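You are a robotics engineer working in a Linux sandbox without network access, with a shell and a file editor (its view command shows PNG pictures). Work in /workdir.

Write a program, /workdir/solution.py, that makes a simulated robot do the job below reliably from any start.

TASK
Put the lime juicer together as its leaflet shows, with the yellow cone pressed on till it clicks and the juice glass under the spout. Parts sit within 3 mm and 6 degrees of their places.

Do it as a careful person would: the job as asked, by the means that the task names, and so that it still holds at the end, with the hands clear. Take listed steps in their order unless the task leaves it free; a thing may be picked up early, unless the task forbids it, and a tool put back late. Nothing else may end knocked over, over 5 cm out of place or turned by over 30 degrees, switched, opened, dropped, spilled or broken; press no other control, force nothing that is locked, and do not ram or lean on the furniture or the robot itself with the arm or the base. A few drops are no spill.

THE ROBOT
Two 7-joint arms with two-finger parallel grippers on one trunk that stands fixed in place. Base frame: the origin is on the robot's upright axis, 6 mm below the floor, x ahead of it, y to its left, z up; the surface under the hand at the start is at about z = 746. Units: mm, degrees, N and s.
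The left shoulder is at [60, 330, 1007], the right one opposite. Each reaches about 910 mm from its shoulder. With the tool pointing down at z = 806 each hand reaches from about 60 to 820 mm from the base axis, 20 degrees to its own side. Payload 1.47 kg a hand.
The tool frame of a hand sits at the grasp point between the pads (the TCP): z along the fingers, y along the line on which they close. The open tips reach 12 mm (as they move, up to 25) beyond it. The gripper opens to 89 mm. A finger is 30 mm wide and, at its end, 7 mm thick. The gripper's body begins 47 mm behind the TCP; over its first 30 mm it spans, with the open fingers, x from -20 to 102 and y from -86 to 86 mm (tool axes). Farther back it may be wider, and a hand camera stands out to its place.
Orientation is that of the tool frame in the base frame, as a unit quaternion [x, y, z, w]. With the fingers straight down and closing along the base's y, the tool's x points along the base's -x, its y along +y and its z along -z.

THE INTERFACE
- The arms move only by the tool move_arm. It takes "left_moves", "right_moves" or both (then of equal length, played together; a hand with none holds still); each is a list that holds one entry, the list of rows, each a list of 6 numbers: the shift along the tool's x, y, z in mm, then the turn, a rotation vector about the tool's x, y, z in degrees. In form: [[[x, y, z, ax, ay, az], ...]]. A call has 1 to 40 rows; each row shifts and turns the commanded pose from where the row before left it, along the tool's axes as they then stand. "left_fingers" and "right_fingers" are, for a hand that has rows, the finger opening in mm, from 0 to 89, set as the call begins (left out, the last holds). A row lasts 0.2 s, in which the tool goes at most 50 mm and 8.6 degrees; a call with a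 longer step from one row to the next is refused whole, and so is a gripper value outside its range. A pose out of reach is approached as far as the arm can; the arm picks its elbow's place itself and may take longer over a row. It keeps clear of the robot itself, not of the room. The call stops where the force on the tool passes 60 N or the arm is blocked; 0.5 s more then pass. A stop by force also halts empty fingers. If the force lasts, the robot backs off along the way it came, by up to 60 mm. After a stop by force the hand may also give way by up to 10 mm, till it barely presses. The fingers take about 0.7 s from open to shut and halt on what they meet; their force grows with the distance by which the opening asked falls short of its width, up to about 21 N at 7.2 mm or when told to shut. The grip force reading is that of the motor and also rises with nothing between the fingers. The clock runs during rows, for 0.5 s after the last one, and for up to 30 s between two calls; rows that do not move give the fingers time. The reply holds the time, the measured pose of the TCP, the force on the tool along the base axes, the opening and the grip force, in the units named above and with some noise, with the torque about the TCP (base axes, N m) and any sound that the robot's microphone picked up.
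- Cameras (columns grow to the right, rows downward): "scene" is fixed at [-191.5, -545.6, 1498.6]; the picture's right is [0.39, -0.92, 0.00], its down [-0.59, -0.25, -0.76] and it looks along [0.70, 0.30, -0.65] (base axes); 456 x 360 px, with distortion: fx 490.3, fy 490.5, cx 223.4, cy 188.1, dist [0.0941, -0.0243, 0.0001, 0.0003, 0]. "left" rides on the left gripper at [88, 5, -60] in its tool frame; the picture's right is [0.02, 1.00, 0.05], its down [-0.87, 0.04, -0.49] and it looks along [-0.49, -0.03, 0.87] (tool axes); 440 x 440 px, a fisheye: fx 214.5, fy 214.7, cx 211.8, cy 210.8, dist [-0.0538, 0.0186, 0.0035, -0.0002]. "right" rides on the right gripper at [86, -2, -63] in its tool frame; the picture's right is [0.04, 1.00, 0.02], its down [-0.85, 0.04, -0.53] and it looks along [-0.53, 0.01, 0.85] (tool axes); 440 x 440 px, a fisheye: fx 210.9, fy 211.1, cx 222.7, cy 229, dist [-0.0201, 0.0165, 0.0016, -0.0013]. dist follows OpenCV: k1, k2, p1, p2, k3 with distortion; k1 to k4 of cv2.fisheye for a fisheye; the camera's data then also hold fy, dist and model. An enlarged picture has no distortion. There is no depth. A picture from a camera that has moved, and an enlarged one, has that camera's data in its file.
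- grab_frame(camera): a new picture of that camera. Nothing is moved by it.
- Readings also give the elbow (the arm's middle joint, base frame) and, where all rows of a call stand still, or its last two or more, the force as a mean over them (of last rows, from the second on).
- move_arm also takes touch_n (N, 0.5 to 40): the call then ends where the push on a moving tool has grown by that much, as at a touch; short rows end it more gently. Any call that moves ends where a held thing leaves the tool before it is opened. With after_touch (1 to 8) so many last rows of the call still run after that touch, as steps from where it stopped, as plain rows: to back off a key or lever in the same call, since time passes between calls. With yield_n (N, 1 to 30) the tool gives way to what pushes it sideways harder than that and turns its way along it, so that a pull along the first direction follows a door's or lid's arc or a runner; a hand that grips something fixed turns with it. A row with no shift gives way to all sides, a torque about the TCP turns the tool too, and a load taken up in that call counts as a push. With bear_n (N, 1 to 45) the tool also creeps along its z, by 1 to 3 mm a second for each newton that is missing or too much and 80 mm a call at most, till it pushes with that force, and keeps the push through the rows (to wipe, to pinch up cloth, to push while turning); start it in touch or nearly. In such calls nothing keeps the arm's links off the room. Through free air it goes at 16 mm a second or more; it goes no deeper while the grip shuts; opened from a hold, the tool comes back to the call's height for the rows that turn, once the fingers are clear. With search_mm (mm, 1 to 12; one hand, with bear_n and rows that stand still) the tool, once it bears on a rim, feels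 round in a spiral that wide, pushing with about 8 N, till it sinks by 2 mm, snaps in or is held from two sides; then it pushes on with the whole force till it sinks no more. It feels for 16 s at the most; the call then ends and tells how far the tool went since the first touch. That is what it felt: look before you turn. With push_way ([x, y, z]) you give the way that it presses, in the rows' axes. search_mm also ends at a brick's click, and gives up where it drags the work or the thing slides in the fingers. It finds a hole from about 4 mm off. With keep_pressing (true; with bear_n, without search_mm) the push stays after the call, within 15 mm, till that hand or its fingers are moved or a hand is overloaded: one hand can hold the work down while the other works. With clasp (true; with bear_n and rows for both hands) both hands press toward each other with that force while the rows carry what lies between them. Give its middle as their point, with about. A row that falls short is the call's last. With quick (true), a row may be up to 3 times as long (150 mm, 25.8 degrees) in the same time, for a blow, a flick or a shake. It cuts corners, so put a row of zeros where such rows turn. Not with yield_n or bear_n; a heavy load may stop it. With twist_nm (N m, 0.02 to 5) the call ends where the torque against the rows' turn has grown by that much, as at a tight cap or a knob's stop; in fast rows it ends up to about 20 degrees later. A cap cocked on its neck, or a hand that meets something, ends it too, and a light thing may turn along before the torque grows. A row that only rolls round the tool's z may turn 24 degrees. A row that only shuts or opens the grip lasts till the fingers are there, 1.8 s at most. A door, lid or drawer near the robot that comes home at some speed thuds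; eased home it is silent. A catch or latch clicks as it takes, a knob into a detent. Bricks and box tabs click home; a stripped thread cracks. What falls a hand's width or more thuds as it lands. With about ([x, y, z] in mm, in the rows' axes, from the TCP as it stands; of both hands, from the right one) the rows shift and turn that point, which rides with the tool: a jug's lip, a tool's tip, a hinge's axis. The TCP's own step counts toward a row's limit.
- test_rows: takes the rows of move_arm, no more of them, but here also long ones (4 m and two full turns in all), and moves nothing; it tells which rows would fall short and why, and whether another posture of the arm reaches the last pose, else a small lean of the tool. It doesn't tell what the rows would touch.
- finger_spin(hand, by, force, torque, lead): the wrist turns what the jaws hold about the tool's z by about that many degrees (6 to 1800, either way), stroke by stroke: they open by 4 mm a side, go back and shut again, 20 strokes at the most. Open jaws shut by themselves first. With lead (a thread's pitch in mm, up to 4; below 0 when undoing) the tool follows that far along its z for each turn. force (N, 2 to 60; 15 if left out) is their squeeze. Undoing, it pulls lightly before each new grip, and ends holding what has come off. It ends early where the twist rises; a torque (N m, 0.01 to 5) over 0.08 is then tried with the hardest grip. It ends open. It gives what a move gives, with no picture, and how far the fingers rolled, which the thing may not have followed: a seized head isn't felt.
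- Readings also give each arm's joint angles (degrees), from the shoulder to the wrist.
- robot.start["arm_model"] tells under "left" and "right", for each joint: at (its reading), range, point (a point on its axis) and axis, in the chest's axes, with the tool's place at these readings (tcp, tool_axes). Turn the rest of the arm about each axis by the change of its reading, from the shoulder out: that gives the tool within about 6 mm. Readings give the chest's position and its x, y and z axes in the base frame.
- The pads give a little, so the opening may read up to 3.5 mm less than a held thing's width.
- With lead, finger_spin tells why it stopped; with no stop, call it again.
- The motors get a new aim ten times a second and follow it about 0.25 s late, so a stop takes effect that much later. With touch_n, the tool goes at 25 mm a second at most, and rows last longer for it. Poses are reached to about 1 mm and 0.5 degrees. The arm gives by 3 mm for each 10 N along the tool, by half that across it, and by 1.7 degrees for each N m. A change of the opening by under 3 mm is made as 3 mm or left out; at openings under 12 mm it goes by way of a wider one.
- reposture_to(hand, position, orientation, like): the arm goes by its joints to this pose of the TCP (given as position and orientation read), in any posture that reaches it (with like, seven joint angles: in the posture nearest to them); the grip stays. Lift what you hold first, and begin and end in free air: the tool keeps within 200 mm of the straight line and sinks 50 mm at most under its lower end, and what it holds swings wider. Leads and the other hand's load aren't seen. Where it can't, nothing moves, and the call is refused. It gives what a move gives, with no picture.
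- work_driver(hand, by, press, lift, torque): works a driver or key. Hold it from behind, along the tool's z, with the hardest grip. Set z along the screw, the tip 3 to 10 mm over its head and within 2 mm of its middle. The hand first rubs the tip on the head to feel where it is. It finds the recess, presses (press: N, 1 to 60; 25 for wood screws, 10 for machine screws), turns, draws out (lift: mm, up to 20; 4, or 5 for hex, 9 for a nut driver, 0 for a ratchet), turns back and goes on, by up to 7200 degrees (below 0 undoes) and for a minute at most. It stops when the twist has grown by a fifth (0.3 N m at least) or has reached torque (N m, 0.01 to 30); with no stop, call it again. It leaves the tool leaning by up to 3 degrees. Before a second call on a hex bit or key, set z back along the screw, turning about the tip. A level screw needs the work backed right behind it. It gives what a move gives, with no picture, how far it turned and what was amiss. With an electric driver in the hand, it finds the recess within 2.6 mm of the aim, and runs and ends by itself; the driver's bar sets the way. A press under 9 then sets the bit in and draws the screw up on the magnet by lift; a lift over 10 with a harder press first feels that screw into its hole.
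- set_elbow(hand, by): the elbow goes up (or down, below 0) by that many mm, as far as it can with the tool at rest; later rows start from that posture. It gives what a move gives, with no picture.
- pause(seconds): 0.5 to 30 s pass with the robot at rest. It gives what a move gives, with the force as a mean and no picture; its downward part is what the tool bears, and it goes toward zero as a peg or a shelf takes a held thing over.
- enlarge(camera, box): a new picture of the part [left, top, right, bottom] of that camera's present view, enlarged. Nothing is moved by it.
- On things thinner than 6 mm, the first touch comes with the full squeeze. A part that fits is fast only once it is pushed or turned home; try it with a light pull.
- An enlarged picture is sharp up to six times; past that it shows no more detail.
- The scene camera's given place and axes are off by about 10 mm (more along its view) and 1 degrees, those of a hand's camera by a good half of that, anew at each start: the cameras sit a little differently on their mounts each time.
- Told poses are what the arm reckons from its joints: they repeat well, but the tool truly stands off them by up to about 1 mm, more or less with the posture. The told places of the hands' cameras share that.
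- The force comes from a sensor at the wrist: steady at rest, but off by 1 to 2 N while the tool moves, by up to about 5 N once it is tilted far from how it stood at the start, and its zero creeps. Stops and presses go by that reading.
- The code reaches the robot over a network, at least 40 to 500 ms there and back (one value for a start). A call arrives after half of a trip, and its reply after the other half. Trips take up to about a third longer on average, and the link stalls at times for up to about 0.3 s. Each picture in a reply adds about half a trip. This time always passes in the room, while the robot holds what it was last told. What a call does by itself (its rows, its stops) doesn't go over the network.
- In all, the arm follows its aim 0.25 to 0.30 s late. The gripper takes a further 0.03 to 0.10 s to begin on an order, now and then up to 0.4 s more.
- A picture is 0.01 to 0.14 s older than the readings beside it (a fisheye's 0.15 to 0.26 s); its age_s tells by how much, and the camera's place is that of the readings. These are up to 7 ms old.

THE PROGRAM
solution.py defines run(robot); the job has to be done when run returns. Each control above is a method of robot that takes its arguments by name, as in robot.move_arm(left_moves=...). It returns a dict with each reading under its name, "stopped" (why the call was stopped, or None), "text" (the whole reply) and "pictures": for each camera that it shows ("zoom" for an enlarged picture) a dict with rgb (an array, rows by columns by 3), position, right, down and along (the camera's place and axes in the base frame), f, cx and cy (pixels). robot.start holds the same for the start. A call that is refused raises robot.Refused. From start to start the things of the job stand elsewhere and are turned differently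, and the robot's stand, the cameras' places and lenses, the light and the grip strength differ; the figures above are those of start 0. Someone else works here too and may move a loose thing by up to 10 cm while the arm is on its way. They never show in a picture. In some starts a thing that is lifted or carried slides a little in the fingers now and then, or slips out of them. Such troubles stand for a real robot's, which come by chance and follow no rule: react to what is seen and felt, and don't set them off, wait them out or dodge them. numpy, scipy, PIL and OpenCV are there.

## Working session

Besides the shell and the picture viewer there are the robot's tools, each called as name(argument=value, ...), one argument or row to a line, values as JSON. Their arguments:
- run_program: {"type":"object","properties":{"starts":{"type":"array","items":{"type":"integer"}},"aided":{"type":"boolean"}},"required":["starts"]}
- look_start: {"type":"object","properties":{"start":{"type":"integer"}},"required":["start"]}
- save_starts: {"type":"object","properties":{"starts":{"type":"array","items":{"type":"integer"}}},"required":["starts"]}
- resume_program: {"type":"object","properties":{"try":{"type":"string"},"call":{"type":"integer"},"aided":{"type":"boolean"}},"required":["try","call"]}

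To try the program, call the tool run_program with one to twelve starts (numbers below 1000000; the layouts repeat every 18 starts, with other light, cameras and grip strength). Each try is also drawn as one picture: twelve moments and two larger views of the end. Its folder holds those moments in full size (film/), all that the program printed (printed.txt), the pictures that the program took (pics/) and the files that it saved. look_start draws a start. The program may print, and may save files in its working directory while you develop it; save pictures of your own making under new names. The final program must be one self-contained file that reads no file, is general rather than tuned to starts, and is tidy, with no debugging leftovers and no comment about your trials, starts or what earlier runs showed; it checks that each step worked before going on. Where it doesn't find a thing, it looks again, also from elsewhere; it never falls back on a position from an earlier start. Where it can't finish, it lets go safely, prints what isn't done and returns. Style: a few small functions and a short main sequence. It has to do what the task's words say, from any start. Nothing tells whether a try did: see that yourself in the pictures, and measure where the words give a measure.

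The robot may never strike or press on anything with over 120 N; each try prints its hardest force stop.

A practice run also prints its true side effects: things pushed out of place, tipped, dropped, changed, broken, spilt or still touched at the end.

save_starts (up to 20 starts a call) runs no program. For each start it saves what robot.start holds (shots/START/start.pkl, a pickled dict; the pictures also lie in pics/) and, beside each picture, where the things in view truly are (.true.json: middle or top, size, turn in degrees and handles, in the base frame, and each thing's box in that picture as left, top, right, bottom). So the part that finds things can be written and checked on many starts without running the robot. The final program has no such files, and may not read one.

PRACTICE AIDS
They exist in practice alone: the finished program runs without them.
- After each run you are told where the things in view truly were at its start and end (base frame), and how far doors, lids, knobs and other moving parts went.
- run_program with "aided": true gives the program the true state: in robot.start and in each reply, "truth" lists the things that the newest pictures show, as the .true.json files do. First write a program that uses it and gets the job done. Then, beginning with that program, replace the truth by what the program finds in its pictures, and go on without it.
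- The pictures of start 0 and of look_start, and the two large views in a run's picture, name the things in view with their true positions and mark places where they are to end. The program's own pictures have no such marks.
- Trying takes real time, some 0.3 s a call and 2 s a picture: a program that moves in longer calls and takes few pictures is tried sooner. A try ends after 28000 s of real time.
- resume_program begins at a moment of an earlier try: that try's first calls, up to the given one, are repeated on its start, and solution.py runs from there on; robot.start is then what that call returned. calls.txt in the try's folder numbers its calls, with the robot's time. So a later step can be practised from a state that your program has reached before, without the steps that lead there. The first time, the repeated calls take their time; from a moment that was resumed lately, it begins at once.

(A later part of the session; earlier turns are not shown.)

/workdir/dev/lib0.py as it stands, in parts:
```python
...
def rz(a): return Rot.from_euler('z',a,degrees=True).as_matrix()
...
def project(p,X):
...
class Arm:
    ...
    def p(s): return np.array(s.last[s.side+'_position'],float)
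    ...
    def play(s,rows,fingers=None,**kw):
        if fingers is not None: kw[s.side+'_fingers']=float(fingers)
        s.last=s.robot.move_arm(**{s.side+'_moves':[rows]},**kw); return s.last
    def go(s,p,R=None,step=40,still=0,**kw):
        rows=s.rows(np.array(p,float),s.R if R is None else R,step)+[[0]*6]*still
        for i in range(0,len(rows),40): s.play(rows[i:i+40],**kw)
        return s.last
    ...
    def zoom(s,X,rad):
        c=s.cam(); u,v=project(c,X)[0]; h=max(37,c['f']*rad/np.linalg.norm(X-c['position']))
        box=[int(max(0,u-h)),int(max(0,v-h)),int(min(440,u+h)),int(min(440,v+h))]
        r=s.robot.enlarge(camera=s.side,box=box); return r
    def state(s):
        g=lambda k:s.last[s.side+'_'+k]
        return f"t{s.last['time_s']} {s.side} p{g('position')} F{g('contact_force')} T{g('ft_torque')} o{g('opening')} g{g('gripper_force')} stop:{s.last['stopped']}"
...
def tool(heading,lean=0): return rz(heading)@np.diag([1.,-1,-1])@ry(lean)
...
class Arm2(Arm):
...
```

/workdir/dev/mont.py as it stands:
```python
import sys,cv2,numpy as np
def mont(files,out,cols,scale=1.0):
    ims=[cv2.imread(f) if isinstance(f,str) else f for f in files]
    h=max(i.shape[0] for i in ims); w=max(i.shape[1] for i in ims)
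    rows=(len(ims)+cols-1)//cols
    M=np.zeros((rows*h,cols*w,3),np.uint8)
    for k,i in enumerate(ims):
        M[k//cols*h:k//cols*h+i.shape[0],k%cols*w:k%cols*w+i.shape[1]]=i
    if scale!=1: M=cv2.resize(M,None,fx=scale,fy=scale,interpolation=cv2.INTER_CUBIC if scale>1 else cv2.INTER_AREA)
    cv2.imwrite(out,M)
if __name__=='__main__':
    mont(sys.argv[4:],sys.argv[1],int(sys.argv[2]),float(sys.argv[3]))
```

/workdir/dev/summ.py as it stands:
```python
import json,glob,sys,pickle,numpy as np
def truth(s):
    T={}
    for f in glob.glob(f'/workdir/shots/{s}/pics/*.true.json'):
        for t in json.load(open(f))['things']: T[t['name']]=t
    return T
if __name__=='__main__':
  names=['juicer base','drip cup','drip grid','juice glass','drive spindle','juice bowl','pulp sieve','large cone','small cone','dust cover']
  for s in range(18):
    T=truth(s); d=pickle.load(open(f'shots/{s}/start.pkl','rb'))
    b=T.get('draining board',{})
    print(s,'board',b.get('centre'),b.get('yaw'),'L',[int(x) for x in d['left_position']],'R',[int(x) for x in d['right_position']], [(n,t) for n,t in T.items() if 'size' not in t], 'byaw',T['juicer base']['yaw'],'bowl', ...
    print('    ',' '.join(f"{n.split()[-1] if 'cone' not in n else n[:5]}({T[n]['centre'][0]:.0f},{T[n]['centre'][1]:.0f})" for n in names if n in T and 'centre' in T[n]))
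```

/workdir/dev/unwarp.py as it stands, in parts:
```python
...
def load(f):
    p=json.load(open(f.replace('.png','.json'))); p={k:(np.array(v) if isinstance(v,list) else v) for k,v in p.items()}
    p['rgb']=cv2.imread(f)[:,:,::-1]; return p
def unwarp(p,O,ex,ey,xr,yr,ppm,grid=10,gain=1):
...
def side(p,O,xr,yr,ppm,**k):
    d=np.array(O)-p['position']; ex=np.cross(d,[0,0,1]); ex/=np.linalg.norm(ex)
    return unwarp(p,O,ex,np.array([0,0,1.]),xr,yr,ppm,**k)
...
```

View /workdir/pics/m.png

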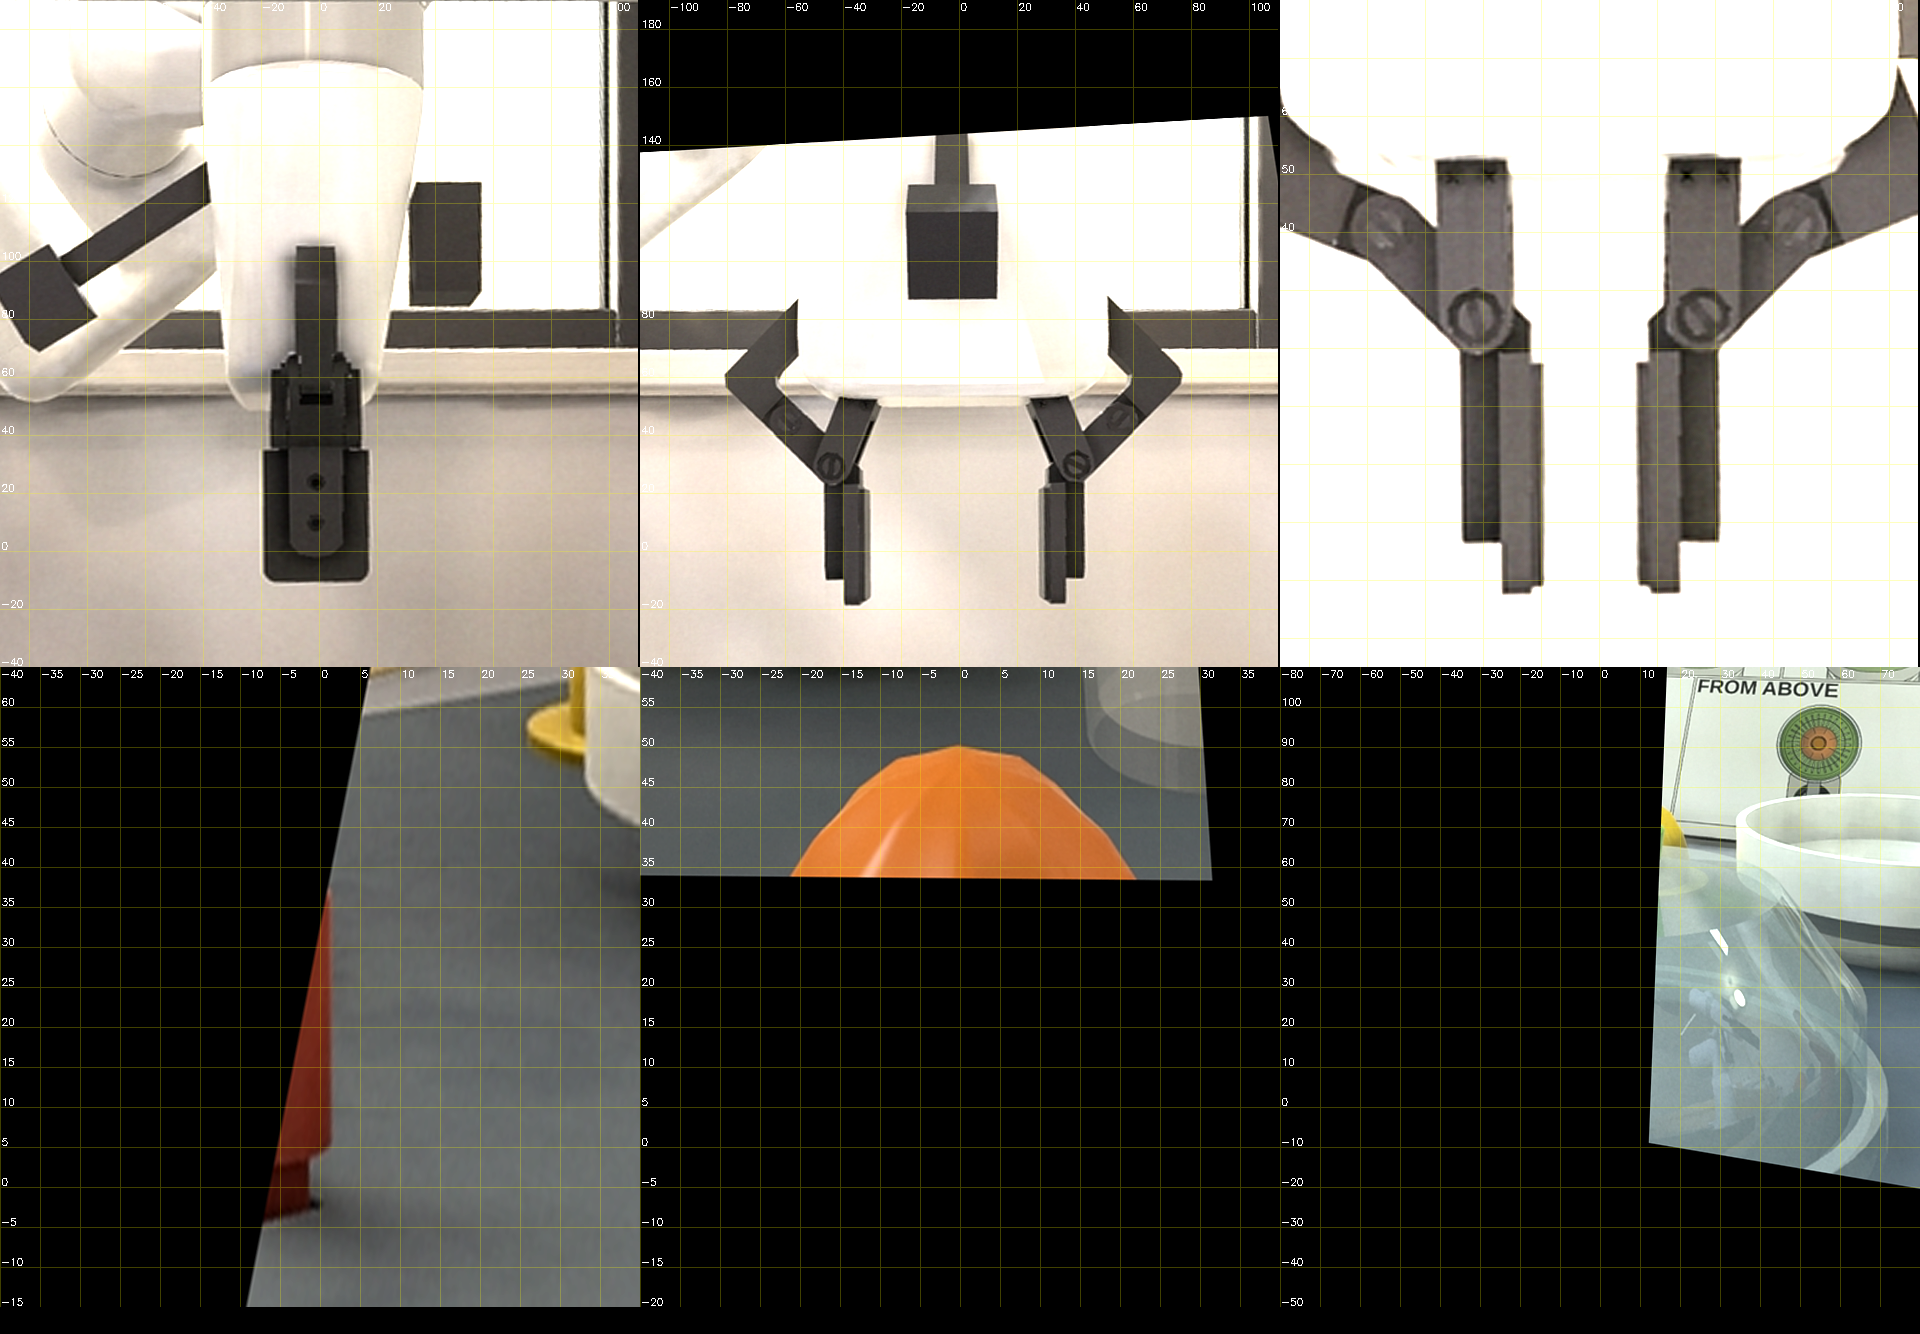

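```bash
cd /workdir; cat > dev/fit0.py <<'E'
from unwarp import *
from scipy.optimize import least_squares
def ring(r,z,n=90,c=(0,0),a0=0,a1=360):
    a=np.radians(np.linspace(a0,a1,n,endpoint=False)); return np.c_[c[0]+r*np.cos(a),c[1]+r*np.sin(a),0*a+z,-np.sin(a),np.cos(a),0*a]
def line(a,b,n=10):
    a,b=np.array(a,float),np.array(b,float); t=(np.arange(n)+.5)/n
    return np.c_[a+t[:,None]*(b-a),np.tile((b-a)/np.linalg.norm(b-a),(n,1))]
def corr(p,c):
    A=np.array([p['right'],p['down'],p['along']]).T; B=A@Rot.from_rotvec(c[3:],degrees=True).as_matrix()
    return dict(p,position=p['position']+A@c[:3],right=B[:,0],down=B[:,1],along=B[:,2])
def grads(p):
    if 'g' not in p:
        im=cv2.GaussianBlur(np.sqrt(p['rgb'].astype(np.float32)/255),(0,0),.8); p['g']=[cv2.Sobel(im,-1,1,0)/8,cv2.Sobel(im,-1,0,1)/8]
    return p['g']
def normals(p,E):
    uv=project(p,E[:,:3]); t=project(p,E[:,:3]+.1*E[:,3:])-uv; n=np.c_[-t[:,1],t[:,0]]; n/=np.linalg.norm(n,axis=1)[:,None]+1e-9
    return uv,n
def resp(p,uv,n):
    gx,gy=[cv2.remap(g,uv.astype(np.float32),None,cv2.INTER_LINEAR) for g in grads(p)]
    a=np.linalg.norm(gx*n[...,:1]+gy*n[...,1:],axis=-1); b=np.linalg.norm(gx*n[...,1:]-gy*n[...,:1],axis=-1)
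    return np.maximum(a-b,0)
def match(p,E,w):
    uv,n=normals(p,E); o=np.arange(-2*w-1,2*w+1.01,1.)
    g=resp(p,uv[:,None]+o[None,:,None]*n[:,None],n[:,None])
    pk=(g[:,1:-1]>=g[:,:-2])&(g[:,1:-1]>g[:,2:])
    sc=pk*g[:,1:-1]*np.exp(-.5*(o[1:-1]/w)**2); k=sc.argmax(1)+1; i=np.arange(len(k))
    a,b,c=g[i,k-1],g[i,k],g[i,k+1]; d=o[k]+np.clip(.5*(a-c)/(a-2*b+c-1e-9),-.5,.5)
    return uv+d[:,None]*n,n,np.clip(sc.max(1)/.02,0,1)*(sc.max(1)>.004)
def solve(scene,x,sig,ws):
    x0=x=np.array(x,float)
    for w in ws:
        M=[match(p,E,w) for p,E in scene(x)]
        def res(x): return np.concatenate([((project(p,E[:,:3])-q)*n).sum(1)*wt for (p,E),(q,n,wt) in zip(scene(x),M)]+[(x-x0)/sig])
        r=least_squares(res,x,loss='cauchy',f_scale=max(.4,w/3),max_nfev=6); x=r.x
    return x,np.median(np.abs(r.fun[r.fun!=0]))
def place(E,x,y,z,yaw):
    R=rz(yaw); return np.c_[E[:,:3]@R.T+[x,y,z],E[:,3:]@R.T]
D=pickle.load(open('/workdir/runs/005_start4/data.pkl','rb'))
for d in D: grads(d['pic'])
if __name__=='__main__':
    u=rz(-71)@[0,1,0]; B=np.array([510,-17,757.3])+39*u; ex=-u; ey=np.cross([0,0,1],ex)
    f=lambda i:load(f'runs/004_start4/pics/{i:03d}_zoom.png')
    import glob; fs=sorted(glob.glob('runs/004_start4/pics/*zoom.png'))
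    ims=[unwarp(load(fs[5]),B+[0,0,120],ex,ey,(-65,65),(-65,65),4.8),unwarp(load(fs[7]),B+[0,0,10],ex,ey,(30,145),(-57,57),5.4)]
    v=rz(-59)@[0,1,0]; ims.append(unwarp(load(fs[9]),np.array([576,140,757.3+12])+16*v,-v,np.cross([0,0,1],-v),(-20,110),(-65,65),4.8))
    mont(ims,'pics/m.png',3)
E
python3 dev/fit0.py
```

```text
(no output)
```

View /workdir/pics/m.png

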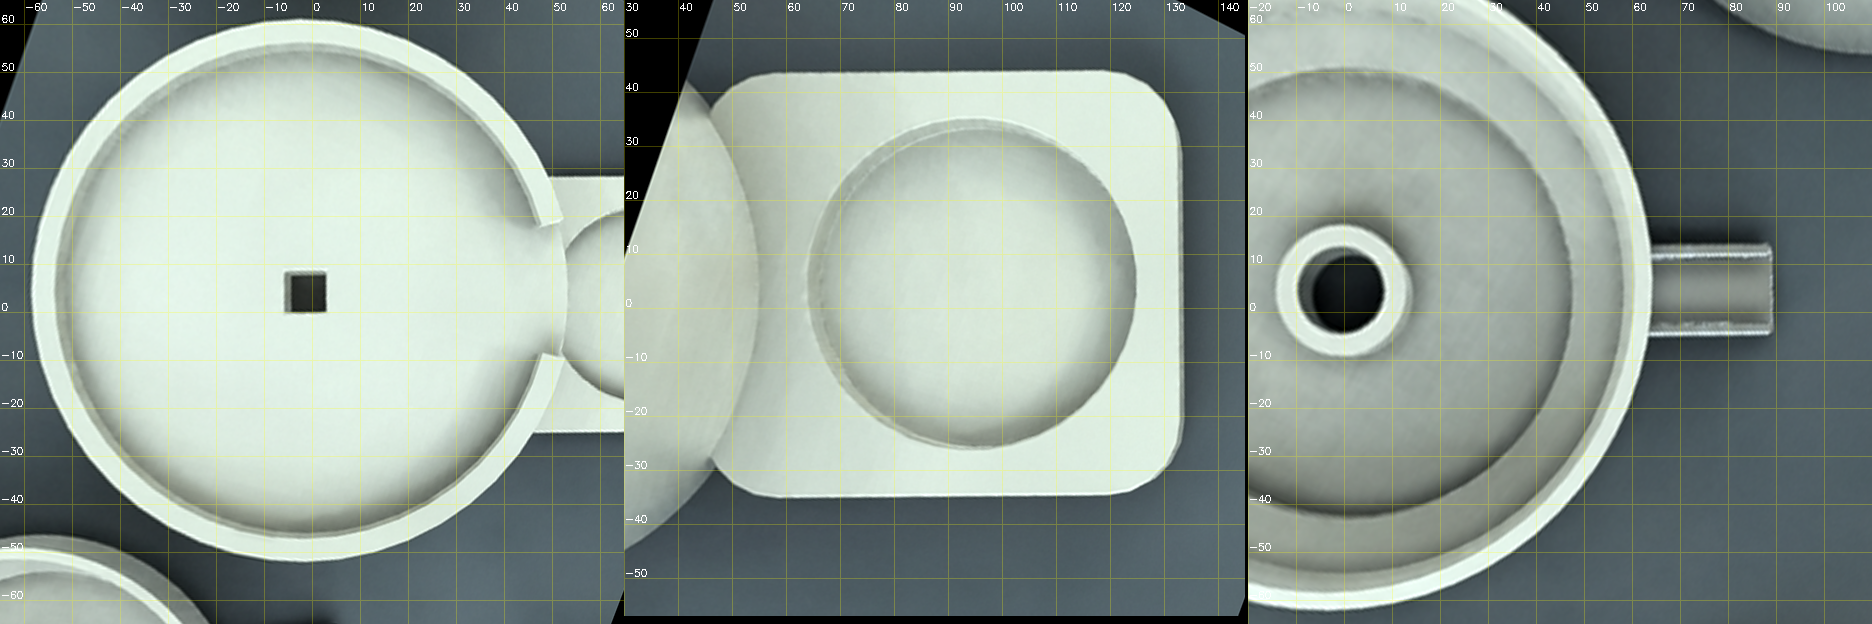

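```bash
cd /workdir; cat > dev/fit1.py <<'E'
from fit0 import *
np.set_printoptions(precision=2,suppress=True,linewidth=200)
def shift(p,E,W=30):
    uv,n=normals(p,E); o=np.mgrid[-W:W+1,-W:W+1].reshape(2,-1).T
    g=np.minimum(resp(p,uv[None]+o[:,None],n[None]),.03).sum(1); return uv+o[g.argmax()]
def init(scene,x,sig):
    Q=[shift(p,E) for p,E in scene(x)]; x0=np.array(x,float); ok=[((q>0)&(q<440)).all(1) for q in Q]
    return least_squares(lambda x:np.concatenate([.2*(project(p,E[:,:3])-q)[k].ravel() for (p,E),q,k in zip(scene(x),Q,ok)]+[(x-x0)/sig]),x0,loss='soft_l1').x
def base(g):
    ro,ri,H,tz,tx,ty,px,pr,so,sz=g
    sq=[(so,so,sz),(-so,so,sz),(-so,-so,sz),(so,-so,sz)]
    return np.vstack([ring(ro,H,a0=20,a1=340),ring(ri,H,a0=20,a1=340),ring(pr,tz,60,(px,0)),line((tx,-25,tz),(tx,25,tz),20),line((62,ty,tz),(118,ty,tz),20),line((62,-ty,tz),(118,-ty,tz),20)]+[line(sq[i-1],sq[i],5) for i in range(4)])
if __name__=='__main__':
  u=rz(-71)@[0,1,0]; B=np.array([510,-17,757.3])+39*u
  g0=[57.3,52.5,120.3,10,134.5,39.5,95.5,30.5,4.6,110]
  C={}
  for sd in('right','left'):
    V=[d['pic'] for d in D if d['side']==sd and d['name']=='juicer base']
    def scene(x): E=place(base(x[10:]),*x[6:10]); return [(corr(p,x[:6]),E) for p in V]
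    x=np.r_[np.zeros(6),B,-161,g0]; sig=np.r_[5,5,5,.6,.6,.6,10,10,10,3,np.ones(10)*1e-3]
    x=init(scene,x,sig); x=init(scene,x,sig)
    sig[10:]=3; sig[12]=1e-3; sig[:10]*=5
    x,e=solve(scene,x,sig,[4,3,2,2,1.5,1,1])
    print(sd,x[:6],x[6:10],x[10:],e); C[sd]=x[:6]
    for p in V:
        y,e=solve(lambda y:[(corr(p,x[:6]),place(base(x[10:]),*y))],x[6:10],np.array([9,9,1e-3,1e-3]),[2,1]); print((y-x[6:10])[:2],end='')
    print()
  pickle.dump(C,open('dev/cal4.pkl','wb'))
E
python3 dev/fit1.py
```

```text
right [ 1.72  0.98  7.08  0.1  -0.29  0.45] [ 546.88   -3.43  758.37 -161.11] [ 57.07  52.19 120.3   12.88 134.78  39.33  96.44  30.52   4.59 113.26] 0.17016641407648697
[ 0.04 -0.11][ 0.04 -0.  ][-0.03  0.05][ 0.06 -0.07][-0.05 -0.06][-0.    0.03][-0.08  0.84][0.04 0.01]
left [ 4.73 -0.8  -4.38  0.03 -0.16  0.25] [ 547.01   -3.06  757.54 -160.89] [ 57.02  52.09 120.3   12.94 134.8   39.3   96.48  30.47   4.54 113.26] 0.20972367333403785
[0.07 0.25][0.03 0.07][-0.16 -0.08][ 0.03 -0.07][ 0.06 -0.09][-0.12  0.17][ 0.07 -0.09][ 0.09 -0.1 ]
```

```bash
cd /workdir; cat > dev/fit2.py <<'E'
from fit1 import *
from summ import truth
from scipy.ndimage import maximum_filter
import glob
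C=pickle.load(open('dev/cal4.pkl','rb')); T=truth(4)
top=sorted(glob.glob('runs/004_start4/pics/*zoom.png')); low=sorted(glob.glob('runs/003_start4/pics/*zoom.png'))
P={'drip cup':(29.4,16,0,0),'large cone':(28.5,0,1,4),'juice glass':(25.5,69,2,2),'drip grid':(25.4,13.8,3,1),'pulp sieve':(61,29.6,4,3),'drive spindle':(3,53,8,6),'juice bowl':(61,39.5,9,7),'small cone':(28.5,3,10,9),'dust cover':(65.5,0,11,8),'juicer base':(57,120.3,5,10)}
Z0={'right':758.37,'left':757.54}
ims=[];sv=[];CEN={}
for n,(r,z,it,il) in P.items():
    ds=[d for d in D if d['name']==n]; sd=ds[-1]['side']; V=[corr(d['pic'],C[sd]) for d in ds if d['side']==sd]+[corr(load(top[it]),C[sd])]
    lo=corr(load(low[il]),C[sd]); z0=Z0[sd]
    c=np.array(T[n]['centre'][:2]) if n!='juicer base' else np.array([547,-3.06])
    x,e=solve(lambda x:[(p,ring(x[2],z0+x[3],90,x[:2])) for p in V],[*c,r,z],np.array([2,2,1,1]),[4,2,1.5,1]); c=x[:2]; CEN[n]=(c,V,lo,z0)
    if __name__!='__main__': continue
    R=T[n]['size'][0]/2+3; H=T[n]['size'][2]+3; st=.2 if R<40 else .3
    rs=np.arange(1,R,st); zs=np.arange(-2 if n!='juicer base' else 80,H,st); A=np.zeros((len(zs),len(rs)))
    a=np.radians(np.arange(0,360,6.)); 
    for p in V+([lo] if n not in('small cone','drip grid') else []):
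        for i,zz in enumerate(zs):
            E=np.c_[(c[0]+rs[:,None]*np.cos(a)).ravel(),(c[1]+rs[:,None]*np.sin(a)).ravel(),np.full(len(rs)*60,z0+zz),np.tile(-np.sin(a),len(rs)),np.tile(np.cos(a),len(rs)),np.zeros(len(rs)*60)]
            uv,nn=normals(p,E); A[i]+=np.sqrt(resp(p,uv.reshape(-1,60,2),nn.reshape(-1,60,2))).mean(1)
    pk=np.argwhere((A==maximum_filter(A,(15,5)))&(A>np.median(A)+.3*(A.max()-np.median(A)))); pk=sorted(pk,key=lambda k:-A[tuple(k)])[:10]
    print(n,c,x[2:],' '.join(f'({rs[j]:.1f},{zs[i]:.1f}):{A[i,j]:.2f}' for i,j in pk))
    if n in('drive spindle','large cone','dust cover','juice bowl','pulp sieve','juice glass'):
        w=42 if R<40 else 75; sv.append(side(lo,[*c,z0],(-w,w),(H/2-w,H/2+w),300/w,grid=5 if R<40 else 10,gain=1.2))
if sv: mont(sv,'pics/m.png',3)
E
python3 dev/fit2.py
```

```text
drip cup [ 386.62 -133.65] [29.23 15.44] (26.2,15.4):1.21 (29.2,15.4):1.18 (27.8,16.4):0.72 (27.4,18.8):0.69 (29.4,9.8):0.63 (30.6,7.8):0.60 (25.8,4.8):0.56 (29.0,1.6):0.55 (25.2,11.6):0.52 (25.4,9.2):0.52
large cone [ 417.91 -209.62] [28.74  1.29] (28.8,1.4):0.55 (28.2,14.6):0.53 (27.8,17.6):0.53 (21.2,33.4):0.34 (21.8,32.4):0.33 (19.8,35.8):0.33 (18.0,39.4):0.31 (14.8,43.8):0.30 (11.8,45.4):0.26 (12.4,45.0):0.26
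juice glass [ 531.   -241.69] [25.38 68.4 ] (25.4,68.4):0.79 (23.0,68.4):0.58 (20.0,-0.2):0.56 (23.8,70.4):0.54 (18.6,8.6):0.52 (21.0,4.0):0.40 (25.2,60.8):0.35
drip grid [ 634.2  -260.41] [25.1  14.15] (25.2,14.4):1.22 (2.8,-0.4):0.51
pulp sieve [ 608.7  -165.81] [60.77 30.29] (57.7,29.8):1.38 (10.3,4.0):1.34 (60.7,30.4):1.32 (62.2,24.4):0.85 (60.7,14.8):0.63 (58.3,16.0):0.55
drive spindle [424.28 102.65] [ 3.01 53.45] (3.0,53.4):0.70 (4.2,51.4):0.61 (7.8,7.4):0.60 (8.0,36.6):0.53 (7.0,39.6):0.51 (6.4,0.6):0.47 (5.0,-0.0):0.42 (4.4,39.6):0.40 (8.0,21.2):0.39 (8.0,27.2):0.39
juice bowl [576.72 140.71] [61.2  40.58] (46.6,39.1):0.63 (1.0,35.5):0.57 (49.9,40.0):0.57 (49.0,19.0):0.56 (48.4,23.8):0.54 (49.6,15.4):0.53 (48.7,28.3):0.53 (1.3,2.8):0.52 (52.6,41.2):0.52 (58.0,21.4):0.52
small cone [617.55 256.39] [28.49  3.23] (28.6,3.2):1.17
dust cover [427.43 217.33] [64.83  2.59] (10.3,68.8):0.66 (11.5,71.8):0.64 (63.7,11.5):0.54 (64.0,14.5):0.53 (62.2,13.3):0.51 (64.9,2.5):0.50 (39.1,55.6):0.48 (9.1,55.6):0.48 (59.5,28.9):0.48 (63.4,26.5):0.47
juicer base [547.08  -3.06] [ 56.98 120.38] (57.1,120.5):2.35 (4.9,113.0):1.95 (52.0,120.5):1.85 (57.1,89.0):1.28 (57.4,83.6):1.24 (58.0,88.7):1.20 (60.1,112.1):1.06 (60.1,108.8):1.02 (59.5,100.1):1.02 (58.6,109.7):1.02
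```

View /workdir/pics/m.png

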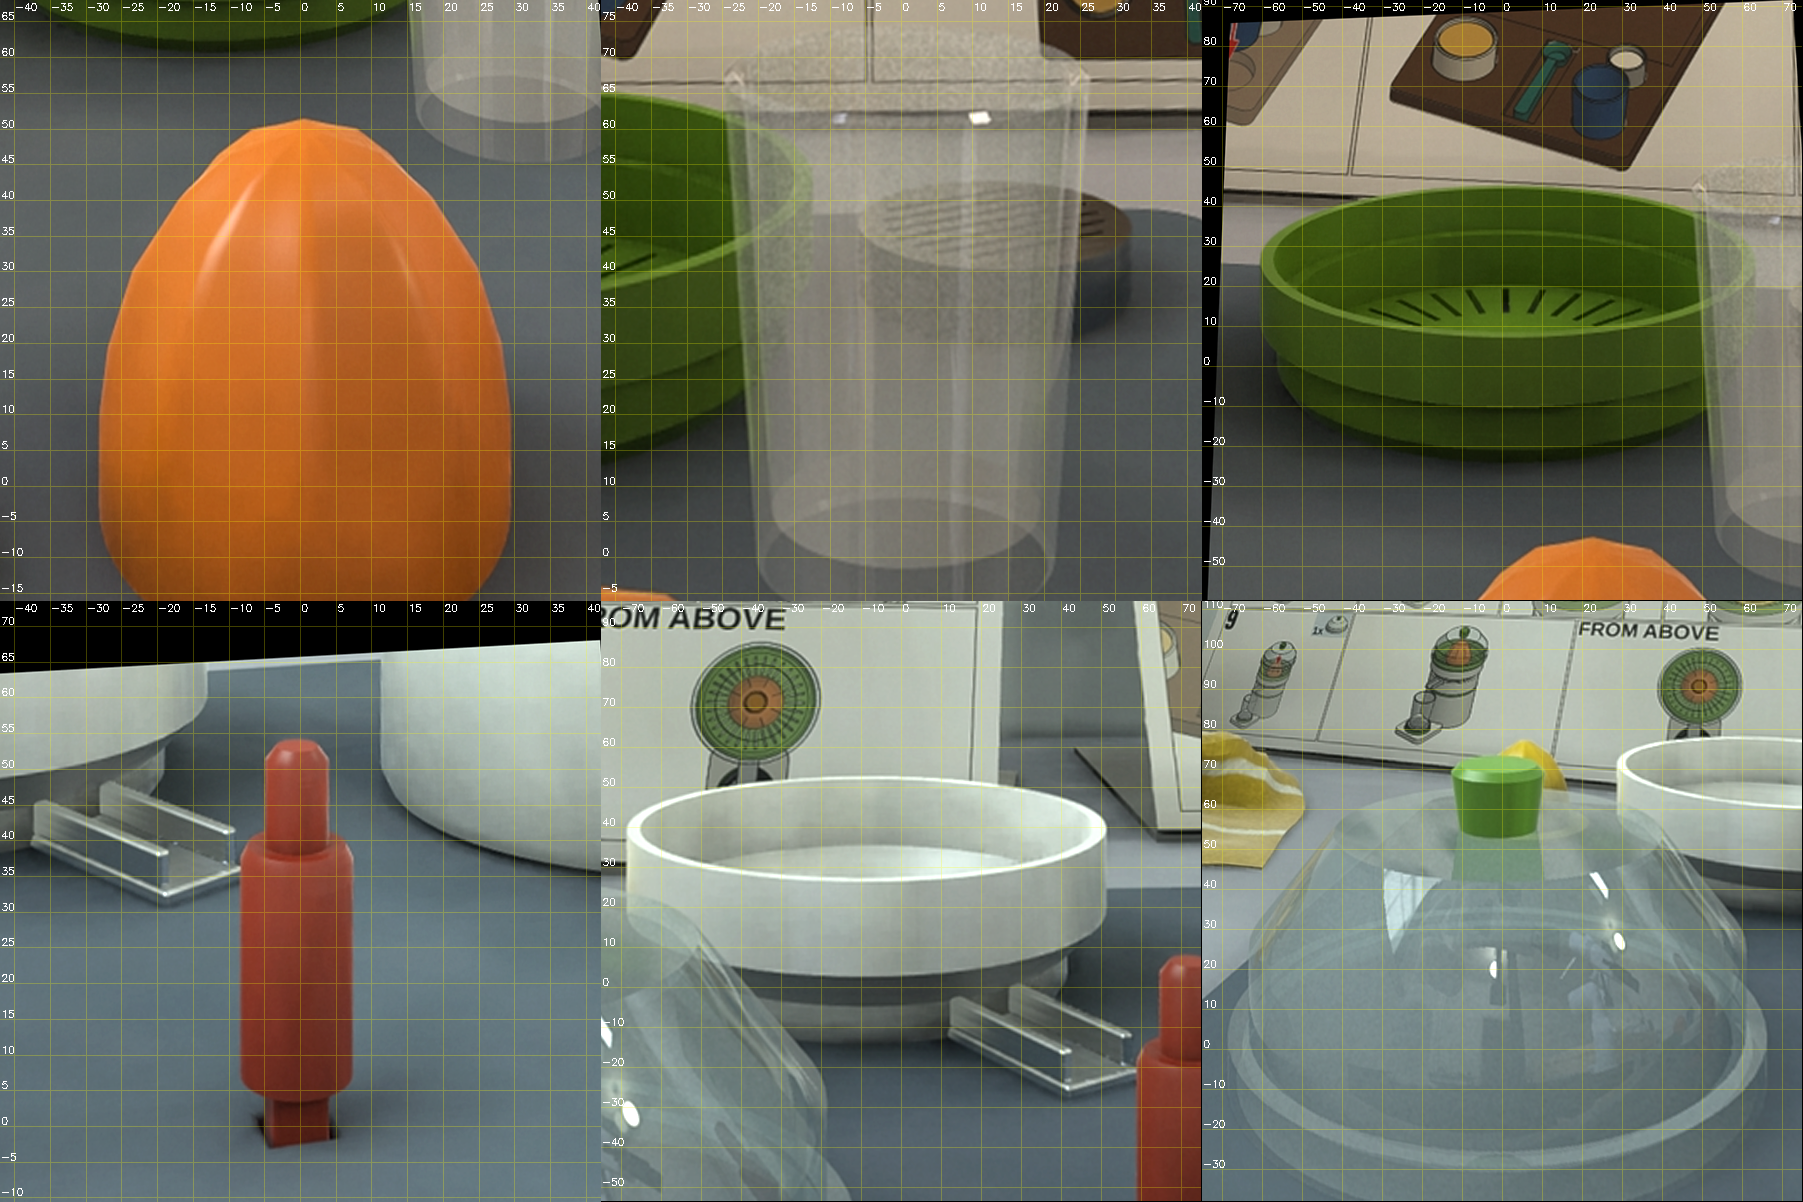

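```bash
cd /workdir
sed -i "s|    x,e=solve(lambda x:\[(p,ring|    if n=='juice bowl': c=c+(rz(-59)@[0,16,0])[:2]\n&|" dev/fit2.py
cat > dev/fit3.py <<'E'
from fit2 import *
def acc(n,rs,zs,a):
    c,V,lo,z0=CEN[n]; A=np.zeros((len(zs),len(rs))); m=len(a)
    for p in V:
        d=p['position'][:2]-c; b=np.radians(a)+np.arctan2(d[1],d[0])
        for i,zz in enumerate(zs):
            E=np.c_[(c[0]+rs[:,None]*np.cos(b)).ravel(),(c[1]+rs[:,None]*np.sin(b)).ravel(),np.full(len(rs)*m,z0+zz),np.tile(-np.sin(b),len(rs)),np.tile(np.cos(b),len(rs)),np.zeros(len(rs)*m)]
            uv,nn=normals(p,E); A[i]+=np.sqrt(resp(p,uv.reshape(-1,m,2),nn.reshape(-1,m,2))).mean(1)
    pk=np.argwhere((A==maximum_filter(A,(15,5)))); pk=sorted(pk,key=lambda k:-A[tuple(k)])[:7]
    print(n,c,' '.join(f'({rs[j]:.1f},{zs[i]:.1f}):{A[i,j]:.2f}' for i,j in pk))
al=np.arange(0,360,6.)
acc('juice bowl',np.arange(5,18,.2),np.arange(-1,42,.3),al)
acc('juice bowl',np.arange(40,55,.2),np.arange(-1,42,.3),al)
acc('juice bowl',np.arange(55,64,.2),np.arange(-1,42,.3),al)
acc('small cone',np.arange(15,25,.2),np.arange(-1,25,.3),np.arange(-90,90,4.))
acc('drip cup',np.arange(22,27,.2),np.arange(-1,12,.3),np.arange(110,250,4.))
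acc('dust cover',np.arange(58,68,.2),np.arange(-2,32,.3),np.arange(-100,100,4.))
acc('dust cover',np.arange(7,14,.2),np.arange(50,74,.3),al)
c,V,lo,z0=CEN['juice bowl']; ex=rz(-149)@[1,0,0]; ey=np.cross([0,0,1],ex)
ims=[unwarp(V[0],[*c,z0+10],ex,ey,(40,100),(-30,30),8,grid=5),unwarp(V[3],[*c,z0+10],ex,ey,(40,100),(-30,30),8,grid=5),unwarp(lo,np.array([*c,z0])-9.3*ey,ex,np.array([0,0,1]),(40,100),(-20,40),8,grid=5)]
c,V,lo,z0=CEN['drip grid']; ex=rz(118)@[1,0,0]; ey=np.cross([0,0,1],ex)
ims.append(unwarp(V[3],[*c,z0+14.2],ex,ey,(-30,30),(-30,30),8,grid=5))
mont(ims,'pics/m.png',4)
E
python3 dev/fit3.py
```

```text
juice bowl [588.92 149.03] (8.8,20.0):2.07 (13.4,19.7):1.30 (7.8,5.9):1.13 (5.2,11.3):0.98 (11.0,14.6):0.89 (13.6,11.0):0.79 (15.4,7.4):0.70
juice bowl [588.92 149.03] (48.0,9.8):1.17 (48.8,1.7):0.67 (46.2,1.7):0.67 (43.8,16.1):0.65 (44.4,8.6):0.60 (54.8,41.9):0.54 (54.6,23.0):0.50
juice bowl [588.92 149.03] (61.0,39.5):1.78 (57.6,39.5):1.03 (60.4,15.5):0.81 (60.8,18.8):0.80 (57.4,24.2):0.62 (57.8,19.1):0.62 (56.4,33.2):0.58
small cone [617.55 256.39] (20.0,2.9):0.57 (20.0,9.5):0.39 (19.8,15.8):0.36 (17.4,8.6):0.21 (22.4,22.4):0.20 (24.4,5.0):0.20 (17.4,2.6):0.19
drip cup [ 386.62 -133.65] (26.4,3.8):0.43 (26.8,11.9):0.34 (23.0,9.8):0.27 (23.0,-0.7):0.27 (22.0,1.1):0.27 (24.2,-0.4):0.27 (23.8,2.6):0.26
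dust cover [427.43 217.33] (65.0,2.2):0.55 (64.0,14.8):0.55 (62.4,15.1):0.49 (60.6,23.5):0.48 (63.2,19.6):0.48 (60.0,20.5):0.47 (61.6,17.2):0.46
dust cover [427.43 217.33] (11.4,71.6):0.54 (10.2,69.5):0.53 (11.4,67.4):0.49 (9.6,73.7):0.42 (9.8,59.3):0.39 (9.0,52.7):0.37 (12.6,58.7):0.32
```

View /workdir/pics/m.png

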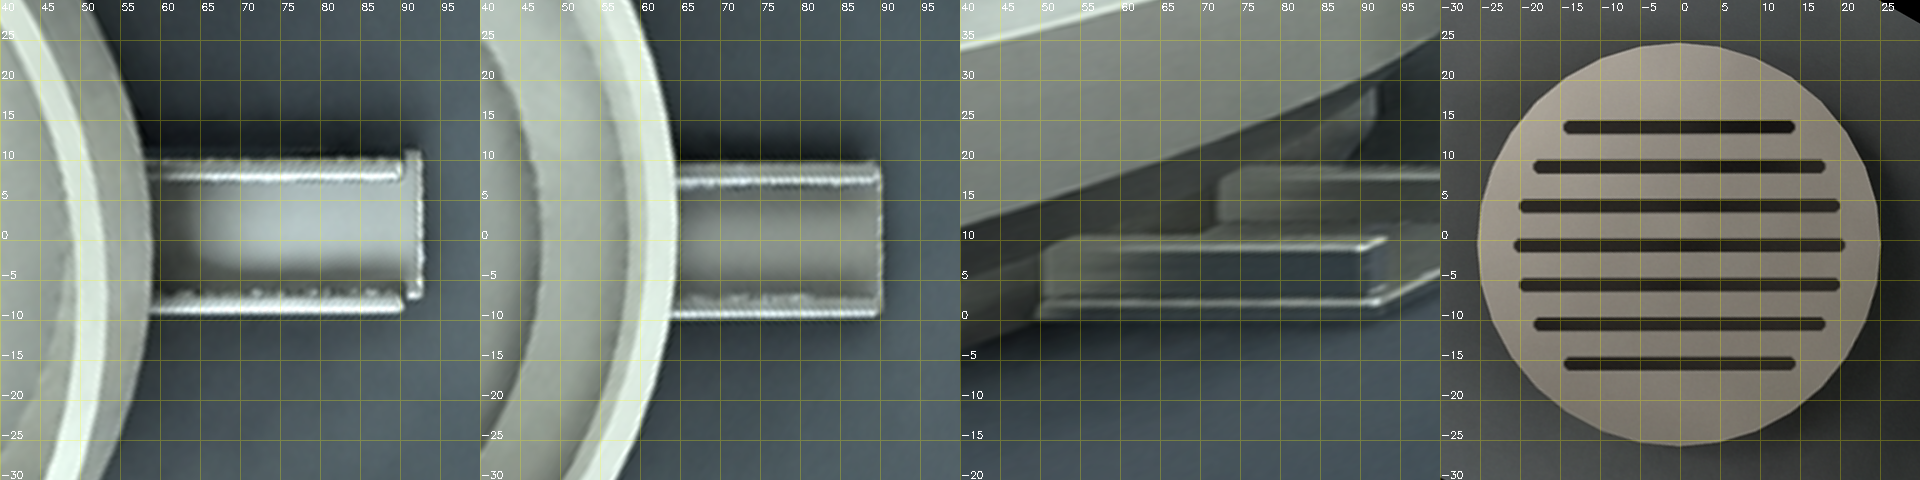

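```bash
cd /workdir
cat dev/lib0.py - > solution.py <<'E'
def tip(o): return 12+np.sqrt(55**2-(35.465-(89-o)/2)**2)-42.04
def extra(r): return [l for l in r['text'].split('\n') if not l.startswith(('left_','right_','chest','time_s'))and 'joints allow' not in l]
def run(robot):
    L,R=Arm2(robot,'left'),Arm2(robot,'right'); D=[]; z0=757.4
    B=np.array([547,-3.2]); H=-161; K=B+(rz(H)@[96.45,0,0])[:2]
    def shot(a,name,X,rad):
        r=a.zoom(np.array(X,float),rad); D.append(dict(name=name,side=a.side,pic=r['pictures']['zoom'],p=a.p,R=a.R,o=a.last[a.side+'_opening'],truth=r['truth']))
        return [(t['centre'],t['yaw'],t['tilt'],t['foot_top_z']) for t in r['truth'] if t['name']==name]
    def job(a,name,src,hs,dst,hd,w,tz,seat,size,off=0,press=0):
        g=lambda c,h,z:np.array([*c,z0+z+tz+tip(w)])+tool(h)@[0,off,0]
        a.go([*a.p[:2],1020]); a.go([*g(src,hs,0)[:2],1020],tool(hs),fingers=min(89,w+16))
        a.go(g(src,hs,30)); a.go(g(src,hs,0),step=10,still=1); a.play([[0]*6]*3,fingers=0); print(name,'grip',a.state())
        a.go(g(src,hs,30),step=10,still=2); print('  lift',a.state(),shot(a,name,[*src,z0+30+size/2],size*1.2))
        a.go([*a.p[:2],1020]); a.go([*g(dst,hd,0)[:2],1020],tool(hd)); a.go(g(dst,hd,seat+55)); a.go(g(dst,hd,seat+(52 if 'bowl' in name or 'large' in name else 25)),still=2)
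        shot(a,name,[*dst,z0+seat+25],size*1.3)
        a.go(g(dst,hd,seat-10),step=4,touch_n=4); print('  touch foot',round(a.p[2]-z0-tz-tip(w),1),a.state(),extra(a.last))
        if press:
            a.play([[0]*6]*10,bear_n=press); print('  press foot',round(a.p[2]-z0-tz-tip(w),1),a.state(),extra(a.last))
        a.play([[0]*6]*2,fingers=min(89,w+12)); a.go(a.p+[0,0,70],step=15,still=2)
        print('  end',shot(a,name,[*dst,z0+seat+size/2],size*1.2),extra(a.last))
    L.go([330,330,1080],tool(-90))
    job(R,'drip cup',(386.62,-133.65),170,K,H,58.5,9.5,5,32)
    job(R,'drip grid',(634.2,-260.41),28,K,H,50.4,8,9,32)
    job(R,'juice glass',(531,-241.69),120,K,H,50.8,45,23,50)
    R.go([*R.p[:2],1020]); R.go([330,-330,1080],tool(90))
    job(L,'drive spindle',(424.28,102.65),-91,B,H+90,15.8,18,108,30)
    job(L,'juice bowl',(588.92,149.03),-149,B,H,27.4,6,113,62)
    L.go([330,330,1080],tool(-90))
    job(R,'pulp sieve',(608.7,-165.81),-90,B,-70,3.1,16,138,62,off=59.25)
    R.go([330,-330,1080],tool(90))
    job(L,'small cone',(617.55,256.39),-100,B,-100,40,4,146,32,press=42)
    L.go([330,330,1080],tool(-90))
    job(R,'large cone',(417.91,-209.62),110,B,110,57,3,150,36)
    R.go([330,-330,1080],tool(90))
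    job(L,'dust cover',(427.43,217.33),-100,B,-100,23,57,162,66)
    pickle.dump(D,open('data.pkl','wb'))
E
sed -i 's/1020/1050/g' solution.py
```

```text
(no output)
```

run_program(
  starts=[4],
  aided=true,
)

```text
start 4: the program ran to its end; ended at 258 s after 152 calls; force stops 0; side effects: none; picture: runs/006_start4/film.png
truly, at the start (base frame, mm): juicer base middle [510.0, -17.0, 818.0], turned -71.0 degrees; drip cup middle [387.0, -134.0, 765.0], turned -66.0 degrees; drip grid middle [634.0, -261.0, 764.0], turned 118.0 degrees; juice glass middle [531.0, -242.0, 792.0], turned -137.0 degrees; drive spindle middle [425.0, 102.0, 781.0], turned 89.0 degrees; juice bowl middle [576.0, 140.0, 777.0], turned -59.0 degrees; pulp sieve middle [609.0, -166.0, 772.0], turned -50.0 degrees; large cone middle [418.0, -210.0, 782.0], turned -150.0 degrees; dust cover middle [429.0, 218.0, 793.0], turned -16.0 degrees; small cone middle [618.0, 256.0, 777.0], turned 32.0 degrees; water beaker middle [492.0, -371.0, 776.0], turned -104.0 degrees; pudding sample middle [394.0, -423.0, 767.0], turned -131.0 degrees; cream pot middle [575.0, -360.0, 765.0], turned -47.0 degrees; draining board middle [517.0, -3.0, 752.0], turned -88.0 degrees; tasting spoon middle [638.0, -424.0, 753.0], turned -116.0 degrees
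truly, at the end (base frame, mm): juicer base middle [511.0, -17.0, 818.0], turned -71.0 degrees; drip cup middle [456.0, -35.0, 771.0], turned -38.0 degrees; drip grid middle [456.0, -36.0, 774.0], turned -71.0 degrees; juice glass middle [457.0, -34.0, 815.0], turned -58.0 degrees; drive spindle middle [548.0, -4.0, 887.0], turned 112.0 degrees; juice bowl middle [532.0, -10.0, 891.0], turned -70.0 degrees; pulp sieve middle [547.0, -3.0, 910.0], turned -42.0 degrees; large cone middle [547.0, -4.0, 931.0], turned -149.0 degrees; dust cover middle [548.0, -3.0, 953.0], turned -16.0 degrees; small cone middle [548.0, -4.0, 923.0], turned 35.0 degrees; draining board middle [518.0, -4.0, 752.0], turned -88.0 degrees; pudding sample middle [394.0, -423.0, 767.0], turned -131.0 degrees; water beaker middle [492.0, -371.0, 776.0], turned -104.0 degrees; lid middle [-13.0, -531.0, 1016.0], turned -81.0 degrees; cream pot middle [575.0, -360.0, 765.0], turned -47.0 degrees; sugar jar middle [-13.0, -531.0, 964.0], turned -81.0 degrees
 tool got"]
  end [([547.0, -3.0, 910.0], -42.0, 0, [896.0, 925.0])] []
small cone grip t183.3 left p[617.6, 256.2, 785.4] F[-0.7, 0.0, 0.7] T[0.01, -0.07, 0.01] o39.7 g23.3 stop:None
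  lift t185.2 left p[617.4, 256.8, 816.0] F[-0.2, 0.1, 0.1] T[0.0, -0.02, -0.01] o39.7 g23.7 stop:None [([618.0, 256.0, 807.0], 32.0, 0, [788.0, 826.0])]
  touch foot 147.4 t194.8 left p[547.0, -3.8, 932.7] F[-0.4, 0.1, 1.0] T[0.04, -0.05, 0.02] o39.7 g24.0 stop:stopped in row 8 (left hand): the force on the tool changed by as much as was asked; the commanded pose now lies on the row's line, as far along as the tool got ["stopped in row 8 (left hand): the force on the tool changed by as much as was asked; the commanded pose now lies on the row's line, as far along as the tool got"]
  press foot 144.9 t197.5 left p[548.9, -5.7, 930.2] F[-12.1, 7.4, 41.6] T[0.46, 0.73, 0.02] o39.7 g23.7 stop:None ['heard: snap']
  end [([547.0, -5.0, 923.0], 35.0, 1, [903.0, 943.0])] []
large cone grip t214.6 right p[418.0, -210.0, 782.0] F[-0.3, 0.2, 0.1] T[-0.04, -0.03, 0.0] o56.3 g24.4 stop:None
  lift t216.3 right p[417.9, -209.9, 812.0] F[-0.2, 0.3, -0.5] T[-0.04, -0.02, 0.01] o56.3 g23.7 stop:None [([418.0, -211.0, 812.0], -149.0, 0, [787.0, 837.0])]
  touch foot 149.3 t227.5 right p[547.0, -3.5, 931.1] F[-0.2, 0.4, 0.5] T[-0.05, -0.04, 0.0] o56.3 g23.5 stop:stopped in row 16 (right hand): the force on the tool changed by as much as was asked; the commanded pose now lies on the row's line, as far along as the tool got ["stopped in row 16 (right hand): the force on the tool changed by as much as was asked; the commanded pose now lies on the row's line, as far along as the tool got"]
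  end [([547.0, -4.0, 931.0], -149.0, 0, [907.0, 956.0])] []
dust cover grip t243.3 left p[427.0, 217.6, 839.5] F[-0.3, -0.4, 0.3] T[0.05, -0.07, 0.02] o23.2 g23.7 stop:None
  lift t245.0 left p[427.5, 217.0, 868.6] F[0.0, -0.2, -0.2] T[0.06, 0.0, 0.01] o23.2 g23.8 stop:None [([428.0, 218.0, 822.0], -16.0, 0, [786.0, 858.0])]
  touch foot 160.2 t254.5 left p[547.8, -3.3, 999.5] F[-0.2, -0.1, 0.3] T[0.02, 0.01, 0.0] o23.2 g23.5 stop:stopped in row 9 (left hand): the force on the tool changed by as much as was asked; the commanded pose now lies on the row's line, as far along as the tool got ["stopped in row 9 (left hand): the force on the tool changed by as much as was asked; the commanded pose now lies on the row's line, as far along as the tool got"]
  end [([548.0, -3.0, 953.0], -16.0, 0, [917.0, 988.0])] []
```

```bash
cd /workdir; python3 dev/mont.py pics/m.png 6 0.7 $(ls runs/006_start4/pics/*zoom*.png)
```

```text
(no output)
```

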